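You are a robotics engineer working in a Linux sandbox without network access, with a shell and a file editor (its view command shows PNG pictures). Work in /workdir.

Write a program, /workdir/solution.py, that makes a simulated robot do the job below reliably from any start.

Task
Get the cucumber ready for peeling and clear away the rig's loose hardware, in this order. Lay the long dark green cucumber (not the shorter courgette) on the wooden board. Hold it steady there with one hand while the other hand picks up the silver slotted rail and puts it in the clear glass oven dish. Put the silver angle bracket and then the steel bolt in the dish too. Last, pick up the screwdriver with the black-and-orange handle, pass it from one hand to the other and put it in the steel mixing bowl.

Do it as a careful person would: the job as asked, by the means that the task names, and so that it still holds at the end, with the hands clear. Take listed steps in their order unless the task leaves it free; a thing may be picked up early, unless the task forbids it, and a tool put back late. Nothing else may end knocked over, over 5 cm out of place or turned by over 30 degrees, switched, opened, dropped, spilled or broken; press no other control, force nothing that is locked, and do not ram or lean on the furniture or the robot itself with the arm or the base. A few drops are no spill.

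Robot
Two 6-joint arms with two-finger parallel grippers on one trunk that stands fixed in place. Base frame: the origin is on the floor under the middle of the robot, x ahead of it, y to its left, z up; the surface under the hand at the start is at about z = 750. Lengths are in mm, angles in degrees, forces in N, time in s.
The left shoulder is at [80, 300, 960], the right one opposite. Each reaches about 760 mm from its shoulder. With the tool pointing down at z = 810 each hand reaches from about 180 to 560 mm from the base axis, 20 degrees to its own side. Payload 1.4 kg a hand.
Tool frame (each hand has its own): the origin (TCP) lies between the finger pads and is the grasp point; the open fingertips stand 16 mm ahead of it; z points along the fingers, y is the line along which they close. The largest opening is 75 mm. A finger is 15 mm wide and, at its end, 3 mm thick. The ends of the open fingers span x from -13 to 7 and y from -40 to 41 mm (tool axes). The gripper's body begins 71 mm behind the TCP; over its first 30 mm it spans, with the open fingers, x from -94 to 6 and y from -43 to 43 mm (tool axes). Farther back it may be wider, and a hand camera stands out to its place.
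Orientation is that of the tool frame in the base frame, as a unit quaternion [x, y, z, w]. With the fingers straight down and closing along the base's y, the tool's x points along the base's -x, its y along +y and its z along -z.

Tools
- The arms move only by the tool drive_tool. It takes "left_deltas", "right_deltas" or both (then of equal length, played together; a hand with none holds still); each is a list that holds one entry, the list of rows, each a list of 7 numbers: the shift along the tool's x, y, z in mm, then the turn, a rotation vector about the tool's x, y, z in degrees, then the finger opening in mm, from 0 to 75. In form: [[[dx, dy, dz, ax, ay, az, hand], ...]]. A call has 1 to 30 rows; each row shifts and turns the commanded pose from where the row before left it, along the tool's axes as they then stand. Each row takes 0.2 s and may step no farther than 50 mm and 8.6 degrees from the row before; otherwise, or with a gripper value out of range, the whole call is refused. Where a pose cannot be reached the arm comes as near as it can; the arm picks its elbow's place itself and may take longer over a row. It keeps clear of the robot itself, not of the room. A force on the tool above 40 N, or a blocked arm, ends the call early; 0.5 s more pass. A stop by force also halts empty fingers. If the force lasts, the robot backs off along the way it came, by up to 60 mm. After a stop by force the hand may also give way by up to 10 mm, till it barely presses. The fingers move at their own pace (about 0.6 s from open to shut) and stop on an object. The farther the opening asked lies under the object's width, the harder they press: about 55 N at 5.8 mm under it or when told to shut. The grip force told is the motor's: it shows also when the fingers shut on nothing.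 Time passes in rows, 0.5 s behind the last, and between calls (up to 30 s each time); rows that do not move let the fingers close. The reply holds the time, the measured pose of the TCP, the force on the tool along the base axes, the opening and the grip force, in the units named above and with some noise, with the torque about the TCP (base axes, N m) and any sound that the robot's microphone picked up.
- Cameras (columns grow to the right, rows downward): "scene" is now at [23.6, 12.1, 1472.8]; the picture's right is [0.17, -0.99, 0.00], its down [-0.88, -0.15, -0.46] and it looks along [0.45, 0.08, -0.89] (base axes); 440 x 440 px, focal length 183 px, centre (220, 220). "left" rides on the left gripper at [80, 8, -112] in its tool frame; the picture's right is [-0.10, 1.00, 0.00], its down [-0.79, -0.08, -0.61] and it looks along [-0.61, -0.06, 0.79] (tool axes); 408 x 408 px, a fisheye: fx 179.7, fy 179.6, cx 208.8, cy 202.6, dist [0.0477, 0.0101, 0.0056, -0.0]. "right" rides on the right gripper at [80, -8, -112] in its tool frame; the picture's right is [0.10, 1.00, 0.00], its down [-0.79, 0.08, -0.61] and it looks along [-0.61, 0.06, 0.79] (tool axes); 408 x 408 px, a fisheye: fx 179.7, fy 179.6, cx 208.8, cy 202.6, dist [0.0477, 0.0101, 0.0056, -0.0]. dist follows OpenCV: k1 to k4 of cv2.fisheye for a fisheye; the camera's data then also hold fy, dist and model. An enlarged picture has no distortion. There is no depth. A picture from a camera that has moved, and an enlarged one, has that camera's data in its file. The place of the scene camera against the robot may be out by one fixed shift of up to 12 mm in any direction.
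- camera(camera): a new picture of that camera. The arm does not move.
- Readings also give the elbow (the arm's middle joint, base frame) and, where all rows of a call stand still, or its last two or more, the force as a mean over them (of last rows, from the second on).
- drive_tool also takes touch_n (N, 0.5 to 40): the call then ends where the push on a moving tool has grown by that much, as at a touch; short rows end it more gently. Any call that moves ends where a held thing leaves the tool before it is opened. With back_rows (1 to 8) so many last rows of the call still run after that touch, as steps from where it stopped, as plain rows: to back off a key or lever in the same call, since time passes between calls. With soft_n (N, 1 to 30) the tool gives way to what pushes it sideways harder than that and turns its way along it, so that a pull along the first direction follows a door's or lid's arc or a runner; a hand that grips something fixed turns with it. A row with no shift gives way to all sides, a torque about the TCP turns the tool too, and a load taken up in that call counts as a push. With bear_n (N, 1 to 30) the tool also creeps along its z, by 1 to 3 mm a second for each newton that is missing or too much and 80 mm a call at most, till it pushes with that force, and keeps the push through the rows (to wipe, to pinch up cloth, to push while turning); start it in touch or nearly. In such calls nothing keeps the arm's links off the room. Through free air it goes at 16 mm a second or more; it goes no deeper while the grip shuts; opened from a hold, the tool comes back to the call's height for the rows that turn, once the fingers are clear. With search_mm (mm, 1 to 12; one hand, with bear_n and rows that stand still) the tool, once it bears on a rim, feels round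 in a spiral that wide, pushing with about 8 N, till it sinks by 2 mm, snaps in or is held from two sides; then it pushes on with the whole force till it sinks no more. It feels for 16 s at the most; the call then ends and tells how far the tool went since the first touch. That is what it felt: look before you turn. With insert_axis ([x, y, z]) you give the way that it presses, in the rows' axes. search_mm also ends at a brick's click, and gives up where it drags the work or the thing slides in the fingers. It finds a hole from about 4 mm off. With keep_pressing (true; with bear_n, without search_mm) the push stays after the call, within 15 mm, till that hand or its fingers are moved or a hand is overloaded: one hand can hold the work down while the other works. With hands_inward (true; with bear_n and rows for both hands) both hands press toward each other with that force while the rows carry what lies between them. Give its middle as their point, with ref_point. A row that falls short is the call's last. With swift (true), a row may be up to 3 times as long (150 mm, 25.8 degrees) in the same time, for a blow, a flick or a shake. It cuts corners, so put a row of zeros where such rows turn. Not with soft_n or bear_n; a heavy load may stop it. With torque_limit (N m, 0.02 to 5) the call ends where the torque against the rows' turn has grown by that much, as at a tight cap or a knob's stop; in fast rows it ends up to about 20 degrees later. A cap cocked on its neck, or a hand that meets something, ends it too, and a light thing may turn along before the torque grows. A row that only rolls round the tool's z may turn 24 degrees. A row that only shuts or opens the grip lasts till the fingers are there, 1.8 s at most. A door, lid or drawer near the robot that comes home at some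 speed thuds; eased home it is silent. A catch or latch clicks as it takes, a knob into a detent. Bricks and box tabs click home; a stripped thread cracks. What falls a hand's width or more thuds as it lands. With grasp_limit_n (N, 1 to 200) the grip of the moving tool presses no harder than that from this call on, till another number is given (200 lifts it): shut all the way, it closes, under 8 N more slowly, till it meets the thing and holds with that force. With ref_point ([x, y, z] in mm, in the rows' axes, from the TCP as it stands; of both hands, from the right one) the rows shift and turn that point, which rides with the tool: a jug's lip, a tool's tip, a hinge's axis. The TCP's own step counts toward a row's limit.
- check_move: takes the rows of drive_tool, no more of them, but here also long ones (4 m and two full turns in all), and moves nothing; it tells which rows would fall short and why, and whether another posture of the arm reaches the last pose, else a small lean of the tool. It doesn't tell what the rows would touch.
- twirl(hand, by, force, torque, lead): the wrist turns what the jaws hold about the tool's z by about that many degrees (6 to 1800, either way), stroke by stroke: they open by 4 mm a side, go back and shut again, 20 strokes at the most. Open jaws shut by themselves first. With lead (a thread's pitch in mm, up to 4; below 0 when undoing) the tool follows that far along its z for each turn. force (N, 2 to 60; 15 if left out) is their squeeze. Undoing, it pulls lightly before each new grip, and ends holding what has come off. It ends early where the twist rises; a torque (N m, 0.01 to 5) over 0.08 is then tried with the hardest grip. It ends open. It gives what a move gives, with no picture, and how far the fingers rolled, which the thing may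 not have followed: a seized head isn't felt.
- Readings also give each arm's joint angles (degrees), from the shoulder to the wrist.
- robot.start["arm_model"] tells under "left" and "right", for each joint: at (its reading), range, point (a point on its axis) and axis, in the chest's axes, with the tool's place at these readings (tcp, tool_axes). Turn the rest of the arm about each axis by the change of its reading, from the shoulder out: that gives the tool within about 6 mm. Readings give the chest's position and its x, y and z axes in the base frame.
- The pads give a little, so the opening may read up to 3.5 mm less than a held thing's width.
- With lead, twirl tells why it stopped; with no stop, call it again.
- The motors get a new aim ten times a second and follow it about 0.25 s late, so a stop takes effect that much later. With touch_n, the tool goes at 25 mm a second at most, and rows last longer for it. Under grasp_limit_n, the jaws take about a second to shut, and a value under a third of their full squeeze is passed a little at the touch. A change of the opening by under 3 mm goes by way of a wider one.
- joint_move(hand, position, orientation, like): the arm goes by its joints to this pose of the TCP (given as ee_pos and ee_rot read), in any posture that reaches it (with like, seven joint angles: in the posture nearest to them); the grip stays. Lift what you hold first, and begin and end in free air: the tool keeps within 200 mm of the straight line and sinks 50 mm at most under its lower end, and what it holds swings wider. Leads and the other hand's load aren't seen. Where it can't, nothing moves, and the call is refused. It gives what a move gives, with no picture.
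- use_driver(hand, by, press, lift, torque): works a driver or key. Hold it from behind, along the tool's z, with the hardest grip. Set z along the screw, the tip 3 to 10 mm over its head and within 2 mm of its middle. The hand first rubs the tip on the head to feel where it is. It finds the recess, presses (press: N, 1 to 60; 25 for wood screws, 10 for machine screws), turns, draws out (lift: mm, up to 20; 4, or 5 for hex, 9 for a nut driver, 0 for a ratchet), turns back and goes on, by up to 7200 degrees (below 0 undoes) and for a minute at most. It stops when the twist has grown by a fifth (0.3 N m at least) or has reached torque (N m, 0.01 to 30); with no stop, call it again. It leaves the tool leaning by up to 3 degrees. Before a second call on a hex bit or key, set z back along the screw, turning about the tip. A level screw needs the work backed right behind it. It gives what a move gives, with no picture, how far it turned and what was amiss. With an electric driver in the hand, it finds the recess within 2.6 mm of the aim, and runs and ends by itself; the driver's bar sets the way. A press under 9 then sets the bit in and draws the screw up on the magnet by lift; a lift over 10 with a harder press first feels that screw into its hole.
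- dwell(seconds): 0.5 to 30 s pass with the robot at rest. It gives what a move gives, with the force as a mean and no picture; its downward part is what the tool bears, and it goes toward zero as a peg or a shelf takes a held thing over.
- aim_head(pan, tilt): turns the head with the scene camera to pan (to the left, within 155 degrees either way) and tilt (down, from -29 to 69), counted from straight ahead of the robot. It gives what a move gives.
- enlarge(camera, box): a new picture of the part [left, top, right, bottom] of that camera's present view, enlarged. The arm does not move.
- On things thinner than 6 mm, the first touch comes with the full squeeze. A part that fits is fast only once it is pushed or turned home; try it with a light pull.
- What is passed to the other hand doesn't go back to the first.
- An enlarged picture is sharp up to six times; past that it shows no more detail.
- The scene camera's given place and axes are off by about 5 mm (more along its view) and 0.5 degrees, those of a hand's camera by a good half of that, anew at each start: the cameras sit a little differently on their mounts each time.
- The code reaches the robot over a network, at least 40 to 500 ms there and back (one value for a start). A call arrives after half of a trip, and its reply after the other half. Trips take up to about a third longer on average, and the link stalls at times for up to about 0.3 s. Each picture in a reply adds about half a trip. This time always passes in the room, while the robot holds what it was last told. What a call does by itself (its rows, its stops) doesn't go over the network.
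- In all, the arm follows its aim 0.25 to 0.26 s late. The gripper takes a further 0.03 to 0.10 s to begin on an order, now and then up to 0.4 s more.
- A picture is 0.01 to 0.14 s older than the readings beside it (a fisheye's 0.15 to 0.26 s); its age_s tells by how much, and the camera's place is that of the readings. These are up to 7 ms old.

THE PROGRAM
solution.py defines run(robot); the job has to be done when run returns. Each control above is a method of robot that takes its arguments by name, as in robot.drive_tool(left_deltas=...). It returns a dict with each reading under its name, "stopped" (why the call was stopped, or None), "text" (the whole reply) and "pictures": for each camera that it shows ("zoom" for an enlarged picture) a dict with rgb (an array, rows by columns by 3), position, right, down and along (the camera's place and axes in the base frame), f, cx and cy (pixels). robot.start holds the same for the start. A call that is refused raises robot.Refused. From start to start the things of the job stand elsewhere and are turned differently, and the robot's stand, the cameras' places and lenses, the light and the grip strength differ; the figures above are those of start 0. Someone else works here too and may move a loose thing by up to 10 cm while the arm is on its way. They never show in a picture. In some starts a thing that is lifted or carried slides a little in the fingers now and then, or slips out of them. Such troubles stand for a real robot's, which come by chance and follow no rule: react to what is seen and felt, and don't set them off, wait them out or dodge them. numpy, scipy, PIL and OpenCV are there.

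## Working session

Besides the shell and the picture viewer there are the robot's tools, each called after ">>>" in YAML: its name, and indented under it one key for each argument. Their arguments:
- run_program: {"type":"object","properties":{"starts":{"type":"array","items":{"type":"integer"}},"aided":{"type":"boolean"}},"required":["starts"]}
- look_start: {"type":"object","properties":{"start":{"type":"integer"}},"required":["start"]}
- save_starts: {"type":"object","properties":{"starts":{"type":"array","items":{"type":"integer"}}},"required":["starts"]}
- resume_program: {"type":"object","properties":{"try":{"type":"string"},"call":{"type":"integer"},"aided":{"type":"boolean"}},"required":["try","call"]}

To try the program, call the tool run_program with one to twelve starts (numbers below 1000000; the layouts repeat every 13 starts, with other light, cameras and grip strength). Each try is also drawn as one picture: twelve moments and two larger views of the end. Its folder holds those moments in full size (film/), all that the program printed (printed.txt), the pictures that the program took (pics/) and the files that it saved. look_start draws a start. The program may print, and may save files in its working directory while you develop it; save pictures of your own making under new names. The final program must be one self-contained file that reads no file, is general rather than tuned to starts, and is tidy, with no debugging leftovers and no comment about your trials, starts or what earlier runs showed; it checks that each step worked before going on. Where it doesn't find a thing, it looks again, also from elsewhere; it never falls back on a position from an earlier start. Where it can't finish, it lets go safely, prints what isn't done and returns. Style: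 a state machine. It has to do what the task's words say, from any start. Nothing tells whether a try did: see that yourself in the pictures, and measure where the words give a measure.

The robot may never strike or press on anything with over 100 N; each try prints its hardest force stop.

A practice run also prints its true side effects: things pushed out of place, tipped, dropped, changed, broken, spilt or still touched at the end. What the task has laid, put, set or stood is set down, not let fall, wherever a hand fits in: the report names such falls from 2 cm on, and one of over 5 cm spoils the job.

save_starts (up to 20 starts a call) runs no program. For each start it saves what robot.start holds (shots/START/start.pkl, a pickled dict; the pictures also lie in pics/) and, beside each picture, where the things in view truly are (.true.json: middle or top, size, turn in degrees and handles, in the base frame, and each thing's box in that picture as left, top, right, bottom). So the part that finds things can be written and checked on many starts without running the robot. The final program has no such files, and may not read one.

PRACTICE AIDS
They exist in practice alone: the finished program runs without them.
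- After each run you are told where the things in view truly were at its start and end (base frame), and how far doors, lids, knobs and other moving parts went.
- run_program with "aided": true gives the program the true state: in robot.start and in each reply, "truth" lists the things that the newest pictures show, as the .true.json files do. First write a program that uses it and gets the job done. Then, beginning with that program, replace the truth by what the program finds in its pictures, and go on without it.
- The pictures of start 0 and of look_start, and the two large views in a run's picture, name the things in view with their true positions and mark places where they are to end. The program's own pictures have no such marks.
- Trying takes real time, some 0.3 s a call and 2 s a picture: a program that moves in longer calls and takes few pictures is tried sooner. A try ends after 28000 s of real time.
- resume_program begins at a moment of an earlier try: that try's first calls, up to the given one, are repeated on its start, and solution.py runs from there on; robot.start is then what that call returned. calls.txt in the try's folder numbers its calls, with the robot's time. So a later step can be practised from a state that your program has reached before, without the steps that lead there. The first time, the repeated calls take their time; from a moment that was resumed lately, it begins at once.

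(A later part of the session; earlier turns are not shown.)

```bash
cd /workdir; cat dev/p6_job.py
```

```text
# ---------------------------------------------------------------- what is known of the table

class Room:
    """Where the things were last seen."""

    MIDDLE = np.array([540.0, 0.0, TABLE])

    def __init__(self):
        self.things = {}

    def obstacles(self, but=None):
        return [thing for shape, thing in self.things.items() if shape is not but] + [TRUNK]

    def lies_at(self, shape, host):
        return shape in self.things and self.host_at(self.things[shape].pose.p) is host

    def host_at(self, place):
        """The board, dish or bowl at a place, if any."""
        for shape, (_, half) in FLOORS.items():
            if shape in self.things and (abs(self.things[shape].pose.to_local([*place[:2], TABLE])[:2]) < half).all():
                return shape
        return None

    def ground(self, place):
        host = self.host_at(place)
        return TABLE + (FLOORS[host][0] if host else 0)

    def site(self, host):
        return self.things[host].pose.raised(FLOORS[host][0])

    def notice(self, shape, charts, centre, radius, least_shift=0.0, forget=True, sight=0.3):
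        """Look for a shape in the maps and note where it is. Returns whether it was seen.

        A thing that has not shifted by least_shift keeps its pose; one that has gone is forgotten."""
        known = self.things.get(shape)
        matchers = [Matcher(chart, shape, self.obstacles(shape)) for chart in charts]
        pose = locate(matchers, self.ground if shape in GRIPS else lambda place: TABLE,
                      centre, radius, known and known.pose, sight)
        if pose is None:
            if forget and known and judge(matchers, known.pose)[0] > 0.6:
                del self.things[shape]
            return False
        if known and shape.period < 360 and pose.R[:, 0] @ known.pose.R[:, 0] < 0:
            pose = pose @ upright(0, 0, 0, 180)
        if known and gap_between(known.pose, pose, shape.reach * bool(shape.period)) < least_shift:
            return True
        if known and shape in FLOORS:
            for other in self.things.values():
                if other.shape in GRIPS and self.host_at(other.pose.p) is shape:
                    other.pose = pose @ known.pose.inverse() @ other.pose
        self.things[shape] = Thing(shape, pose)
        return True


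def gap_between(first, second, arm=100.0):
    """How far two poses are apart in mm, counting a turn as the way it makes at the end of an arm."""
    step = first.step_to(second)
    return np.linalg.norm(step[:3]) + arm * np.linalg.norm(step[3:])


# ---------------------------------------------------------------- the job

class State(enum.Enum):
    SURVEY = enum.auto()        # look the table over and calibrate the cameras and arms
    FIND = enum.auto()          # make sure of where the thing and its place are
    HOLD = enum.auto()          # steady the cucumber on the board
    PICK = enum.auto()
    HAND_OVER = enum.auto()     # from the right hand to the left
    PLACE = enum.auto()
    CHECK = enum.auto()         # see that the thing lies where it belongs
    REVIEW = enum.auto()        # see that the cucumber still lies on the board
    RECOVER = enum.auto()       # get clear after a step that failed
    FINISH = enum.auto()        # let go, clear the hands and report
    DONE = enum.auto()


Errand = collections.namedtuple("Errand", "shape host hand text")
ERRANDS = [
    Errand(CUCUMBER, BOARD, "left", "lay the cucumber on the board"),
    Errand(RAIL, DISH, "right", "put the rail in the dish while holding the cucumber"),
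    Errand(BRACKET, DISH, "right", "put the bracket in the dish"),
    Errand(BOLT, DISH, "right", "put the bolt in the dish"),
    Errand(SCREWDRIVER, BOWL, "right", "pass the screwdriver from hand to hand and put it in the bowl"),
]
# Poses in which the arms leave the scene camera a clear view, and others from which their own see well.
PARKED = {"left": pointing([300, 320, 960]), "right": pointing([230, -450, 950])}
LOOKOUTS = {
    "left": [pointing([420, 300, 940], 0, 10), pointing([380, 90, 940], -30, 10, -30),
             pointing([540, 200, 960], -10, 30, -10), pointing([260, 330, 940], 0, -10)],
    "right": [pointing([340, -260, 920]), pointing([560, -250, 930], 0, 25), pointing([400, -70, 940], 30, 10, 30),
              pointing([420, -430, 950], -20, 10, -20)],
}
HOVER = 70.0            # height over a grasp from which the hand has a last look
SETBACKS = 8            # how often one errand may go wrong


class Job:
    """The state machine. Each state's method does its step, checks it, and returns the next state."""

    def __init__(self, robot):
        self.head, self.room = Head(robot), Room()
        self.arms = {name: Arm(robot, name) for name in ("left", "right")}
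        self.left, self.right = self.arms.values()
        self.steadying = False      # whether the left hand is holding the cucumber down
        self.looked_at = None       # the shape that a hand has just seen from above
        self.fell_in_dish = False   # whether the thing in hand was lost over the dish
        self.relapses = 0           # how often the cucumber was found off the board again
        self.meetings = []          # the poses in which the right hand has tried to pass the screwdriver
        self.begin(ERRANDS)

    def begin(self, errands):
        """Take up the first of the errands that are left. Returns the state to go on with."""
        self.errands = errands
        if not errands:
            return State.REVIEW
        self.errand, self.setbacks, self.fell_in_dish = errands[0], 0, False
        self.arm = self.arms[self.errand.hand]
        return State.FIND

    def lay_cucumber_again(self):
        self.relapses += 1
        state = self.begin(ERRANDS[:1] + self.errands)
        return state if self.relapses <= 2 else State.FINISH

    def tick_off(self):
        if self.errand.shape is RAIL:
            self.let_go_of_cucumber()
        return self.begin(self.errands[1:])

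    def run(self):
        steps = {State.SURVEY: self.survey, State.FIND: self.find, State.HOLD: self.hold, State.PICK: self.pick,
                 State.HAND_OVER: self.hand_over, State.PLACE: self.place, State.CHECK: self.check,
                 State.REVIEW: self.review, State.RECOVER: self.recover, State.FINISH: self.finish}
        state = State.SURVEY
        while state is not State.DONE:
            try:
                state = steps[state]()
            except Trouble as trouble:
                print(f"Setback: {trouble}.")
                self.setbacks += 1
                state = State.RECOVER if self.setbacks <= SETBACKS else State.FINISH

    # ---- looking

    def other(self, arm):
        return self.right if arm is self.left else self.left

    def robot_parts(self, *arms):
        return [TRUNK] + [part for arm in arms for part in arm.body() + ([arm.held()] if arm.load else [])]

    def scene_map(self, centre=None, half=(420, 680)):
        """A map from the scene camera, around a place or of the whole table."""
        views = self.head.overview() if centre is None else [self.head.zoom(centre, half)]
        return Map(views, Room.MIDDLE if centre is None else centre, np.add(half, 0 if centre is None else 80),
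                   1.0, self.robot_parts(self.left, self.right))

    def hand_map(self, arm, centre=None, half=380):
        """A map from a hand's camera: a close one around a place, or a wide one of what lies below."""
        if not arm.mount_known and arm.opening == OPEN:
            arm.find_fingertips()
        views = [arm.look(self.head.phase)]
        if centre is not None:
            views.append(arm.zoom(centre))
        return Map(views, arm.pose.p if centre is None else centre, half, 1.0, self.robot_parts(self.other(arm)))

    def scan(self, charts, only_missing=False):
        """Note every thing that shows in the maps, other than those in a hand or put away."""
        skipped = [errand.shape for errand in ERRANDS[1:] if errand not in self.errands] + [CUCUMBER] * self.steadying
        skipped += [arm.load.shape for arm in self.arms.values() if arm.load]
        for shape in SEARCH:
            if shape not in skipped and not (only_missing and shape in self.room.things):
                # The hardware is of use only within reach of the hand that is to take it.
                arm = self.arm if shape is self.errand.shape else self.right
                small = shape in GRIPS and shape is not CUCUMBER
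                self.room.notice(shape, charts, *((arm.model.points[1], 720) if small else (Room.MIDDLE, 800)))

    def lookouts(self, arm):
        """Poses from which a hand's camera sees the table, and behind the near wall of the dish."""
        poses = LOOKOUTS[arm.name]
        if arm is self.right and DISH in self.room.things:
            middle = self.room.site(DISH).p
            poses = poses + [pointing(middle + [-50, 70 * side, 140], 60 * side, 25) for side in (1, -1)]
        return poses

    def search(self, shapes):
        """Look all over the table, then from elsewhere, until these shapes are known."""
        arms = (self.arm, self.other(self.arm))
        for arm in arms:
            self.withdraw(arm)
        self.scan([self.scene_map()])
        for arm in (arm for arm in arms if not arm.load and not self.is_steadying(arm)):
            for lookout in self.lookouts(arm):
                if all(shape in self.room.things for shape in shapes):
                    break
                with contextlib.suppress(Trouble):
                    arm.open()
                    self.travel(arm, lookout)
                    self.scan([self.hand_map(arm), self.scene_map()], only_missing=True)
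            if arm is not self.arm:
                self.travel(arm, PARKED[arm.name])
        return all(shape in self.room.things for shape in shapes)

    def inspect(self, arm, shape):
        """Look at a thing, and at what lies close by, with a hand's camera. Returns whether it was seen."""
        centre = self.room.things[shape].pose.p
        charts = [self.hand_map(arm, centre, shape.reach + 160)]
        seen = self.room.notice(shape, charts, centre, 135)
        for other, thing in list(self.room.things.items()):
            if other in GRIPS and other is not shape and thing.distance(centre[None], 200)[0] < shape.reach + 30:
                self.room.notice(other, charts, thing.pose.p, 12, forget=False)
        return seen

    def lies_where_put(self, arm, shape):
        """Whether a thing that has just been let go shows there, to the hand or else to the head."""
        place = self.room.things[shape].pose.p
        if self.room.notice(shape, [self.hand_map(arm, place, shape.reach + 130)], place, 70, forget=False, sight=0.15):
            return True
        self.withdraw(arm)
        return self.room.notice(shape, [self.scene_map(place, 190)], place, 70, forget=False, sight=0.15)

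    def still_there(self, arm, thing):
        """Whether what a hand's camera sees of a thing's place agrees with its lying there."""
        chart = self.hand_map(arm, thing.pose.p, thing.shape.reach + 90)
        matcher = Matcher(chart, thing.shape, self.room.obstacles(thing.shape), shaded=True)
        in_sight, match = judge([matcher], thing.pose)
        return in_sight < 0.2 or match > 0.7 * SEARCH[thing.shape].match

    def find_slide(self, arm):
        """Correct the pose of what a hand holds by how far it has slid and swung between the fingers."""
        tool, load = arm.pose, arm.load
        chart = Map([self.head.zoom(tool.p)], tool.p, 300, 1.0, self.left.body() + self.right.body())
        matchers = [Matcher(chart, load.shape)]

        def slid(values):
            return Pose([values[0], 0, values[1]], turn([0, 1, 0], values[2])) @ load.pose

        def fit(values):
            return matchers[0].score(tool @ slid(values)) - 0.3 * values @ values

        starts = [np.array([x, 0.0, swing]) for x in (0, -15, 15) for swing in (0, -12, 12)]
        _, values = max((climb(fit, start, np.diag([4.0, 4.0, 4.0])) for start in starts), key=lambda end: end[0])
        if judge(matchers, tool @ slid(values))[1] > SEARCH[load.shape].match:
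            load.pose = slid(values)

    def screwdriver_in_bowl(self):
        """Whether the orange of its handle shows within the bowl's rim."""
        self.withdraw(self.left)
        if BOWL not in self.room.things:
            return False
        bowl = self.room.things[BOWL].pose
        chart = self.scene_map(bowl.p, 190)
        inside = np.zeros(chart.seen.shape, np.uint8)
        cv2.fillConvexPoly(inside, chart.pixels(bowl.to_world(BOWL.blocks[0].face)).astype(np.int32), 1)
        return bool(chart.blobs("orange", chart.seen & (inside > 0), 90, 4000))

    # ---- moving

    def surroundings(self, arm, but=None):
        return self.room.obstacles(but) + self.robot_parts(self.other(arm))[1:]

    def travel(self, arm, goal):
        if gap_between(arm.pose, goal) > 8:
            for leg in route(arm, goal, self.surroundings(arm)):
                arm.move(leg)

    def seize(self, arm, shape, choose):
        """Close the fingers on a thing, following it if it is moved. choose picks one of the grasps."""
        grip, tried = GRIPS[shape], None
        for _ in range(6):
            thing = self.room.things[shape]
            options = grasps(arm, thing, self.surroundings(arm, shape))
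            # A grasp that the hand is already over is worth a little more.
            options = [(cost - 4 * (gap_between(arm.pose, (thing.pose @ tool).raised(HOVER)) < 35), tool, opening)
                       for cost, tool, opening in options]
            if not options:
                raise Trouble(f"the {arm.name} hand cannot get at the {shape.name}")
            tool, opening = choose(sorted(options, key=lambda option: option[0]))
            goal = thing.pose @ tool
            if gap_between(arm.pose, goal.raised(HOVER)) < 35 and self.looked_at == shape:
                arm.open(opening)
                # The close look is in doubt once it has missed a thing that had stayed where it was.
                stayed = tried is not None and np.linalg.norm(tried.p - thing.pose.p) < 6
                if self.descend(arm, thing, goal) and (stayed or self.still_there(arm, thing)):
                    break
                tried = thing.pose
                arm.glide(arm.pose.raised(goal.p[2] + HOVER - arm.pose.p[2]))
            self.travel(arm, goal.raised(HOVER))
            arm.open()
            if not self.inspect(arm, shape):
                raise Trouble(f"the {shape.name} is not where it was")
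            self.looked_at = shape
        else:
            raise Trouble(f"the fingers do not get around the {shape.name}")
        self.looked_at = None
        if not arm.shut(grip):
            raise Trouble(f"the fingers closed to {arm.width:.0f} mm, not on the {shape.name}")
        miss = goal.to_local(arm.pose.p) * [1, 0, 1]
        return Thing(shape, (tool @ Pose(miss)).inverse())

    def descend(self, arm, thing, goal):
        """Bring the open fingers down around a thing. Returns whether they have got deep enough."""
        above = goal.raised(thing.shape.high[2] - GRIPS[thing.shape].tips + 8)
        arm.settle(goal.raised(HOVER), 4, 1)
        if arm.feel_way(above) > 4:
            return False
        arm.settle(above)
        left = arm.feel_way(goal)
        if left > 9:
            return False
        # What stops the fingertips so close to the goal is the table: they only need to ease off it.
        arm.settle(goal.raised(left + 2) if left else goal, tries=2)
        return True

    def set_down(self, arm, goal, lay):
        """From above the goal, lower what the hand holds, let go and draw the hand up again."""
        shape = arm.load.shape
        arm.settle(goal.raised(lay.rise), 3, 2)
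        left = arm.feel_way(goal.raised(12))
        if left > 10:
            arm.glide(arm.pose.raised(30))
            raise Trouble(f"something is in the way of the {shape.name}")
        if not left:
            arm.settle(goal.raised(12), 2.5, 3)
            arm.glide(goal.raised(-lay.press), 5)
        pose = arm.held().pose
        arm.open(arm.width + LET_GO)
        self.room.things[shape] = Thing(shape, upright(*pose.p[:2], self.room.ground(pose.p), bearing(pose.R[:, 0])))
        arm.glide(arm.pose.raised(15), 6)
        arm.glide(arm.pose.raised(lay.rise - 15))
        arm.open()

    def put_aside(self, arm):
        """Set down what a hand holds on a free part of the table, or else on whatever lies below it."""
        with contextlib.suppress(Trouble):
            site = upright(380, 250 * arm.side, TABLE, 0)
            _, goal = placement(arm, arm.load.shape, arm.load.pose.inverse(), ANYWHERE, site,
                                Relief(site.p, self.surroundings(arm)))
            if goal is not None:
                self.travel(arm, goal.raised(ANYWHERE.rise))
                self.set_down(arm, goal, ANYWHERE)
        with contextlib.suppress(Trouble):
            if arm.load:
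                arm.feel_way(arm.pose.raised(TABLE - arm.held().skin()[:, 2].min()))
        if arm.load:
            arm.open(arm.width + LET_GO)

    def is_steadying(self, arm):
        return arm is self.left and self.steadying

    def withdraw(self, arm):
        """Take a hand out of the way, with its load, unless it is holding the cucumber down."""
        if not self.is_steadying(arm):
            if arm.opening == 0 and not arm.load:
                arm.open(arm.width + LET_GO)
            self.travel(arm, PARKED[arm.name])

    def let_go_of_cucumber(self):
        if self.steadying:
            self.steadying = False
            self.left.open()
            self.left.glide(self.left.pose.raised(HOVER))
            self.travel(self.left, PARKED["left"])

    # ---- the states

    def survey(self):
        for arm in self.arms.values():
            arm.find_fingertips()
            for stop in (PARKED[arm.name].shifted([60, -70 * arm.side, 0]), PARKED[arm.name]):
                arm.move(np.linspace(arm.joints, arm.model.solve(stop)[0], 12)[1:])
                arm.find_fingertips()
        charts = [self.scene_map(), self.hand_map(self.left)]
        self.scan(charts[:1])
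        self.scan(charts[1:], only_missing=True)
        self.room.things.pop(CUCUMBER, None)
        self.room.notice(CUCUMBER, charts, Room.MIDDLE, 800)
        return State.FIND

    def find(self):
        shape, host = self.errand.shape, self.errand.host
        if shape is SCREWDRIVER and self.arm is self.left and self.screwdriver_in_bowl():
            return self.tick_off()
        wanted = [shape, host] + [CUCUMBER] * (shape is RAIL)
        if not all(thing in self.room.things for thing in wanted) and not self.search(wanted):
            if self.fell_in_dish and host in self.room.things:
                print(f"The {shape.name} fell over the dish and shows nowhere else; the glass may hide it.")
                return self.tick_off()
            self.setbacks += SETBACKS // 2
            raise Trouble("cannot see the " + " or the ".join(s.name for s in wanted if s not in self.room.things))
        # What has fallen into its place is taken up and set down properly, if the hand can get at it.
        if self.setbacks > 1 and self.room.lies_at(shape, host):
            return self.tick_off()
        return State.HOLD if shape is RAIL and not self.steadying else State.PICK

    def hold(self):
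        self.seize(self.left, CUCUMBER, lambda options: options[0][1:])
        self.steadying = True
        if not self.room.lies_at(CUCUMBER, BOARD):
            self.let_go_of_cucumber()
            return self.lay_cucumber_again()
        self.left.glide(self.left.pose.raised(-5), 5)
        return State.PICK

    def takeover_costs(self):
        """What it costs the left hand to bring the screwdriver to the bowl, for each way to take it over."""
        site = self.room.site(BOWL)
        relief = Relief(site.p, self.room.obstacles(SCREWDRIVER))
        return [placement(self.left, SCREWDRIVER, SHAFT @ tool, LAYS[SCREWDRIVER], site, relief)[0]
                + 20 * (tool.p[0] > 0) for tool in TAKEOVERS]

    def pick(self):
        arm, (shape, host, _, _) = self.arm, self.errand
        site = self.room.site(host)
        relief = Relief(site.p, self.surroundings(arm, shape))
        takeovers = self.takeover_costs() if self.onward() is State.HAND_OVER else None
        known = {}

        def cost_after(tool, limit):
            key = tool.p.round().tobytes() + tool.R.round(2).tobytes()
            if key not in known and takeovers:
                known[key] = meeting(arm, tool, self.left, takeovers, self.room.obstacles(shape))[0]
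            elif key not in known:
                known[key] = placement(arm, shape, tool, LAYS[shape], site, relief, limit)[0]
            return known[key]

        def choose(options):
            """The grasp that costs least together with what comes after it."""
            best = (np.inf, None, None)
            if takeovers:       # leave the collar free for the other hand, if the handle can be had
                options = [option for option in options if option[1].p[0] < -50] or options
            for cost, tool, opening in options[:14]:
                best = min(best, (cost + cost_after(tool, best[0] - cost + 5), tool, opening),
                           key=lambda option: option[0])
            if best[1] is None:
                raise Trouble(f"the {arm.name} hand cannot bring the {shape.name} to the {host.name}")
            return best[1:]

        if not arm.calibrated:
            self.travel(arm, LOOKOUTS[arm.name][0])
            self.scan([self.hand_map(arm)], only_missing=True)
        arm.load, self.fell_in_dish = self.seize(arm, shape, choose), False
        del self.room.things[shape]
        return self.onward()

    def onward(self):
        return State.HAND_OVER if self.errand.shape is SCREWDRIVER and self.arm is self.right else State.PLACE

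    def hand_over(self):
        giver, taker, grip = self.right, self.left, GRIPS[SCREWDRIVER]
        taker.open(60)
        self.travel(taker, PARKED["left"])
        _, pose, take, tool = meeting(giver, giver.load.pose.inverse(), taker, self.takeover_costs(),
                                      self.room.obstacles(), self.meetings[-3:])
        if pose is None:
            self.meetings.clear()
            raise Trouble("no place where both hands can meet")
        self.meetings.append(pose)
        self.travel(giver, pose)
        giver.look(self.head.phase)
        self.find_slide(giver)
        self.travel(taker, (giver.held().pose @ take).backed(70))
        taker.look(self.head.phase)
        giver.shut(grip)
        giver.check_load()
        self.find_slide(giver)
        goal = giver.held().pose @ take
        taker.settle(goal.backed(45), 2.5, 3)
        if taker.feel_way(goal) < 6:
            taker.settle(goal, 2.5, 2)
            taker.shut(grip)
        if not grip.least < taker.width < grip.most:
            taker.open(60)
            taker.glide(taker.pose.backed(70))
            raise Trouble("the left hand did not get hold of the screwdriver")
        giver.open(giver.width + 26)
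        taker.load, self.arm = Thing(SCREWDRIVER, tool.inverse()), taker
        giver.glide(giver.pose.backed(50))
        taker.shut(grip)
        taker.check_load()
        self.travel(giver, PARKED["right"])
        return State.PLACE

    def place(self):
        arm, (shape, host, _, _) = self.arm, self.errand
        lay = LAYS[shape]
        if host is DISH:        # after a setback, leave room for a thing that has slid in the fingers
            lay = lay._replace(gap=lay.gap + 4 * min(self.setbacks, 3))
        for _ in range(4):
            if host not in self.room.things and not self.search([host]):
                raise Trouble(f"cannot see the {host.name}")
            site = self.room.site(host)
            _, goal = placement(arm, shape, arm.load.pose.inverse(), lay, site, Relief(site.p, self.surroundings(arm)))
            if goal is None:
                raise Trouble(f"the {arm.name} hand cannot bring the {shape.name} to the {host.name}")
            self.travel(arm, goal.raised(lay.rise))
            arm.look(self.head.phase)
            self.room.notice(host, [self.scene_map(site.p, 270)], site.p, 130, least_shift=12)
            if host in self.room.things and gap_between(site, self.room.site(host)) < 1:
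                self.set_down(arm, goal, lay)
                return State.CHECK
            self.search([host])     # it seems to have been moved, but the arm hides much of it
        raise Trouble(f"the {host.name} does not stay in its place")

    def check(self):
        arm, (shape, host, _, _) = self.arm, self.errand
        if shape is SCREWDRIVER:
            if not self.screwdriver_in_bowl():
                raise Trouble("the screwdriver does not show in the bowl")
            return self.tick_off()
        if not self.lies_where_put(arm, shape):
            as_put = self.room.things.pop(shape)
            if not self.search([shape]) and host is DISH:
                print(f"The {shape.name} was let go in the dish and shows nowhere else; the glass may hide it.")
                self.room.things[shape] = as_put
        if not self.room.lies_at(shape, host):
            raise Trouble(f"the {shape.name} is not where it should lie")
        return self.tick_off()

    def review(self):
        self.room.things.pop(CUCUMBER, None)
        self.search([CUCUMBER, BOARD])
        return State.FINISH if self.room.lies_at(CUCUMBER, BOARD) else self.lay_cucumber_again()

    def recover(self):
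        arm, self.looked_at = self.arm, None
        if not arm.load and arm.opening == 0 and not self.is_steadying(arm):
            # The fingers are shut on nothing: what they have lost may lie right below them.
            self.fell_in_dish |= self.errand.host is DISH is self.room.host_at(arm.pose.p)
            arm.open(arm.width + LET_GO)
            if arm.pose.p[2] < TABLE + 110:
                arm.glide(arm.pose.raised(TABLE + 120 - arm.pose.p[2]))
        for each in (self.other(arm), arm):
            self.withdraw(each)
        if arm.load:
            return self.onward()
        self.room.things.pop(self.errand.shape, None)
        return State.FIND

    def finish(self):
        for arm in self.arms.values():
            with contextlib.suppress(Trouble):
                if arm.load:
                    self.put_aside(arm)
        with contextlib.suppress(Trouble):
            self.let_go_of_cucumber()
        for arm in self.arms.values():
            with contextlib.suppress(Trouble):
                self.withdraw(arm)
        for errand in self.errands:
            print(f"Not done: {errand.text}.")
        if not self.errands:
            print("The job is done.")
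        return State.DONE


def run(robot):
    Job(robot).run()
```

```bash
cd /workdir; cat dev/p5_planning.py
```

```text
# ---------------------------------------------------------------- planning

# How a thing may be gripped: places along it, the line's y, the fingertips' height over what it lies
# on, the openings to come down with, its width there, the widths that tell of a good grip, and the
# force in N that it stands (200 is no limit).
Grip = collections.namedtuple("Grip", "spots y tips openings width least most squeeze")
GRIPS = {
    CUCUMBER: Grip((-7, -37, 23), 0, 6, (75, 64), 47, 33, 56, 14),
    RAIL: Grip((0, -25, 25, -48, 48, -56, 56, -64, 64), 0, 2.5, (44, 32), 20, 12, 30, 200),
    BRACKET: Grip((0, -22, 22), -18, 13, (34, 20), 4, 0.5, 9, 200),
    BOLT: Grip((0, 10, 18), 0, 0.8, (36, 24), 10, 4, 22, 200),
    SCREWDRIVER: Grip((-66, -76, -14), 0, 2.5, (60, 46), 32, 2.5, 38, 200),
}
LET_GO = 14             # how much wider than a thing the fingers open to free it

# How a thing may be set down: the turns, pitches and rolls it may have against what it goes on,
# how far (x and y) from the middle of that, what each mm from the middle costs, the gap to keep
# around it, from how high it is lowered, and how far to press on for its weight to leave the arm.
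Lay = collections.namedtuple("Lay", "yaws pitches rolls spread centring gap rise press")
AROUND, ROLLS = range(0, 360, 15), range(-45, 46, 9)
LENGTHWISE = [end + skew for end in (0, 180) for skew in (0, -8, 8, -20, 20)]
LAYS = {
    CUCUMBER: Lay((0, 180, -8, 8, 172, 188), (0, -3, 3), (0, -10, 10, -20, 20), (15, 50), 0.12, 10, 70, 7),
    RAIL: Lay(LENGTHWISE, (0, -6, 6), ROLLS[1:-1], (30, 60), 0, 8, 76, 4),
    BRACKET: Lay(AROUND, (0, -10, 10), ROLLS[1:-1], (75, 55), 0.01, 8, 76, 4),
    BOLT: Lay(AROUND, (0, -15, 15), ROLLS, (80, 60), 0.01, 8, 76, 4),
    SCREWDRIVER: Lay(AROUND, (-29, -34, -39), ROLLS, (50, 50), 0, 2, 108, -3),
}
ANYWHERE = Lay(AROUND, (0,), ROLLS, (80, 120), 0.01, 10, 70, 5)


def strain(room):
    """What it costs to work with so few degrees left to a joint's end."""
    return np.where(room > 4, np.maximum(18 - room, 0) * 0.6, np.inf)


def clearance(points, obstacles):
    return min([40.0] + [thing.distance(points).min() for thing in obstacles])


def grasps(arm, thing, obstacles):
    """The ways to grip a thing as it lies, best first: (cost, tool pose in the thing's frame, opening)."""
    grip, found = GRIPS[thing.shape], []
    for spot, flip, lean in itertools.product(grip.spots, (0, 180), (0, 12, 24, 36, -12, -24)):
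        tool = pointing([spot, grip.y, 0], flip, lean, flip)
        tool = tool.raised(grip.tips - tool.to_world(hand_skin(40))[:, 2].min())
        pose = thing.pose @ tool
        effort = strain(arm.model.solve(pose.shifted(np.outer([0, 70], UP)))[1].min())
        if effort == np.inf:
            continue
        effort += 0.06 * abs(lean) + 0.1 * abs(spot - thing.shape.balance[0])
        options = []
        for rank, opening in enumerate(grip.openings):
            points = pose.to_world(np.concatenate(
                [hand_skin(width) for width in (opening, (opening + grip.width) // 2, grip.width)]))
            gap = clearance(np.r_[points, points + 25 * UP], obstacles)
            if gap > 1:
                options.append((effort + 3 * rank + 2.5 * max(9 - gap, 0), tool, opening))
        found += sorted(options, key=lambda option: option[0])[:1]
    return sorted(found, key=lambda option: option[0])


class Relief:
    """The heights of all that stands around a place."""

    STEP, HALF = 2.0, 440

    def __init__(self, centre, obstacles):
        points = table_points(centre, self.HALF, self.STEP)
        self.origin, self.field = points[0, 0, :2], points[..., 2].astype(np.float32)
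        for thing in obstacles:
            for block, cloud in zip(thing.shape.blocks, thing.clouds()):
                layer = np.zeros_like(self.field)
                if isinstance(block, Shell):
                    layer[:] = TABLE + block.height(points - thing.pose.p)
                else:
                    cells = np.round((cloud[:, :2] - self.origin) / self.STEP)[:, ::-1].astype(np.int32)
                    cv2.fillConvexPoly(layer, cv2.convexHull(cells), float(cloud[:, 2].max()))
                self.field = np.maximum(self.field, layer)
        self.widened = {}

    def landing(self, places, points, gap):
        """How high the origin of some points stands when they come down over each of the places,
        keeping a gap sideways."""
        if gap not in self.widened:
            size = 2 * round(gap / self.STEP) + 1
            self.widened[gap] = cv2.dilate(self.field, cv2.getStructuringElement(cv2.MORPH_ELLIPSE, (size, size)))
        stride = np.array([len(self.field), 1])
        cells = (np.round((places[:, :2] - self.origin) / self.STEP).astype(int) @ stride)[:, None] \
            + np.round(points[:, :2] / self.STEP).astype(int) @ stride
        return (self.widened[gap].take(cells, mode="clip") - points[:, 2].astype(np.float32)).max(1)


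def placement(arm, shape, tool, lay, site, relief, limit=np.inf):
    """The best way to set down a thing around a site (a pose on the floor there): (cost, tool pose).

    tool is the tool's pose in the thing's frame. What costs more than the limit is passed over."""
    offsets = np.array([(x, y, 0) for x, y in itertools.product(
        *[np.linspace(-s, s, 2 * round(s / 10) + 1) for s in lay.spread])])
    places = site.to_world(offsets)
    turns = site.R @ attitudes(lay.yaws, lay.pitches, lay.rolls)
    turns = turns[(turns @ tool.R)[:, 2, 2] < -0.55]
    samples = places[::max(len(places) // 12, 1), None] + 15 * UP
    turns = turns[arm.model.solve(Pose(samples, turns) @ tool)[1].max(0) > 0]
    hand = tool.to_world(hand_skin(GRIPS[shape].width + LET_GO))
    best = (limit, None)
    for spin in turns:
        cost = lay.centring * np.linalg.norm(offsets, axis=1) + 12 * (1 + (spin @ tool.R)[2, 2]) \
            + (spin @ shape.balance - shape.balance - site.p)[2]
        heights = relief.landing(places, shape.skin @ spin.T, lay.gap)
        if (cost + heights).min() >= best[0]:
            continue
        points = hand @ spin.T
        heights = np.maximum(heights, relief.landing(places, points[points[:, 2] < 130], 8) + 2)
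        cost += heights
        if cost.min() < best[0]:
            poses = Pose(np.c_[places[:, :2], heights], spin) @ tool
            cost += strain(arm.model.solve(poses.shifted(np.outer([0, lay.rise], UP)[:, None]))[1].min(0))
            best = min(best, (cost.min(), poses[cost.argmin()]), key=lambda option: option[0])
    return best


def sweep_clearance(arm, path, obstacles):
    """For each of these joint positions, how near the hand, its load and the forearm come to anything."""
    shell = hand_skin(round(arm.width))
    if arm.load:
        shell = np.r_[shell, arm.load.skin()]
    clouds = []
    for joints in path:
        tool, corners = arm.model.skeleton(joints)
        spine = np.r_[np.linspace(corners[2], corners[3], 6), corners[4:]]
        clouds.append(np.r_[tool.to_world(shell), (spine[:, None] + 46 * BALL[::3]).reshape(-1, 3)])
    clouds = np.array(clouds)
    return np.min([clouds[..., 2].min(1) - TABLE] + [thing.distance(clouds).min(1) for thing in obstacles], axis=0)


def route(arm, goal, obstacles, wanted=22.0):
    """Legs (each a list of joint positions) that lift the hand clear, take it across and down to the goal."""
    shell = np.r_[hand_skin(round(arm.width)), arm.load.skin() if arm.load else np.zeros((0, 3))]

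    def aloft(pose, level, outward):
        """The pose with its lowest point at a level, leaning outward if it is not to be reached else."""
        rise = max(level - pose.to_world(shell)[:, 2].min(), 0)
        away = bearing(pose.p - arm.model.points[0])
        for lean in (0, 12, 24):
            lifted = Pose(pose.p + [outward, 0, rise], turn(heading(away - 90), lean) @ pose.R)
            if arm.model.solve(lifted)[1] > 1:
                return lifted
        return pose

    start, best = arm.pose, (-np.inf, None)
    for level, outward in itertools.product(TABLE + np.array([30, 55, 85, 125, 160, 200]), (0, 45)):
        first, last = aloft(start, level, outward), aloft(goal, level, 0)
        up, down = arm.line(start, first), arm.line(last, goal)
        over, room = arm.model.solve(last)
        if up is None or down is None or room < 0:
            continue
        across = np.linspace(up[-1], over, 3 + int(np.degrees(abs(over - up[-1]).max()) / 3))[1:]
        gaps = [sweep_clearance(arm, leg, obstacles) for leg in ([arm.joints, *up], across, down)]
        spare = min(gaps[0].min() - min(gaps[0][0] - 3, 8), gaps[1].min() - wanted,
                    gaps[2].min() - min(gaps[2][-1] - 3, 8))
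        legs = [leg for leg, length in ((up, first.p - start.p), (across, 9), (down, last.p - goal.p))
                if np.linalg.norm(length) > 3]
        if spare > 0:
            return legs
        best = max(best, (spare, legs), key=lambda option: option[0])
    if best[0] < -14:
        raise Trouble(f"no clear way for the {arm.name} arm")
    return best[1]


# The tool poses, about the screwdriver's axis, with which its collar or its shaft may be taken over.
TAKEOVERS = [pointing([x, 0, 1], flip, lean, flip) for x in (-10, 20) for flip in (0, 180) for lean in (0, 15, 30)]


def meeting(giver, hold, taker, onward, obstacles, shunned=()):
    """The best way to pass the screwdriver, for the giver's tool pose (hold) in its frame.

    onward holds, for each of the takeovers, what it costs to go on from it; the giver keeps away from
    the shunned poses. Returns the cost, the giver's pose, the taker's pose in the screwdriver's frame,
    and that without its roll about the shaft."""
    spots = np.array([(x, y, z) for x in (330, 400) for y in (-120, -40, 40, 120, 200) for z in (850, 890)], float)
    turns = attitudes(range(0, 360, 20), (0, -20, 20, -40, 40), range(0, 360, 20)) @ SHAFT.R.T
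    turns = turns[(turns @ hold.R)[:, 2, 2] < -0.15]
    drivers = Pose(spots[:, None] - turns @ SHAFT.p, turns)
    giving, room = giver.model.solve(drivers @ hold)
    fit = (room > 12) & (giver.model.solve(drivers @ hold.backed(50))[1] > 1)
    for pose in shunned:
        fit &= abs(giving - giver.model.solve(pose)[0]).max(-1) > 0.25
    drivers, giving = drivers[fit], giving[fit]
    base = strain(room[fit]) + 0.06 * (drivers.p[:, 2] - 830) + 12 * abs((drivers.R @ SHAFT.R)[:, 2, 0]) \
        + 8 * (drivers.R @ hold.R)[:, 2, 2]
    giver_hand, options = Thing(hand_shape(GRIPS[SCREWDRIVER].width), hold), []
    for (tool, ahead), roll in itertools.product(zip(TAKEOVERS, onward), (110, 135, 160, -160, -135, -110)):
        take = SHAFT @ Pose(R=turn([1, 0, 0], roll)) @ tool
        gap = giver_hand.distance(take.to_world(hand_skin(60))).min()
        if gap > 12 and ahead < min(onward) + 40:
            taking, room = taker.model.solve(drivers @ take)
            room = np.minimum(room, taker.model.solve(drivers @ take.backed(70))[1])
            cost = base + ahead + strain(room) + max(25 - gap, 0) + 14 * (drivers.R @ take.R)[:, 2, 2]
            options += [(cost[k], k, take, tool, taking[k]) for k in np.argsort(cost)[:60] if cost[k] < np.inf]
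    for cost, k, take, tool, taking in sorted(options, key=lambda option: option[0])[:400]:
        others = obstacles + giver.body(giving[k])[1:]
        waiting = taker.model.solve(drivers[k] @ take.backed(70))[0]
        if min(sweep_clearance(giver, [giving[k]], obstacles + taker.body(taking)[1:]).min(),
               sweep_clearance(taker, [taking, waiting], others).min()) > 24:
            return cost, drivers[k] @ hold, take, SHAFT @ tool
    return np.inf, None, None, None
```

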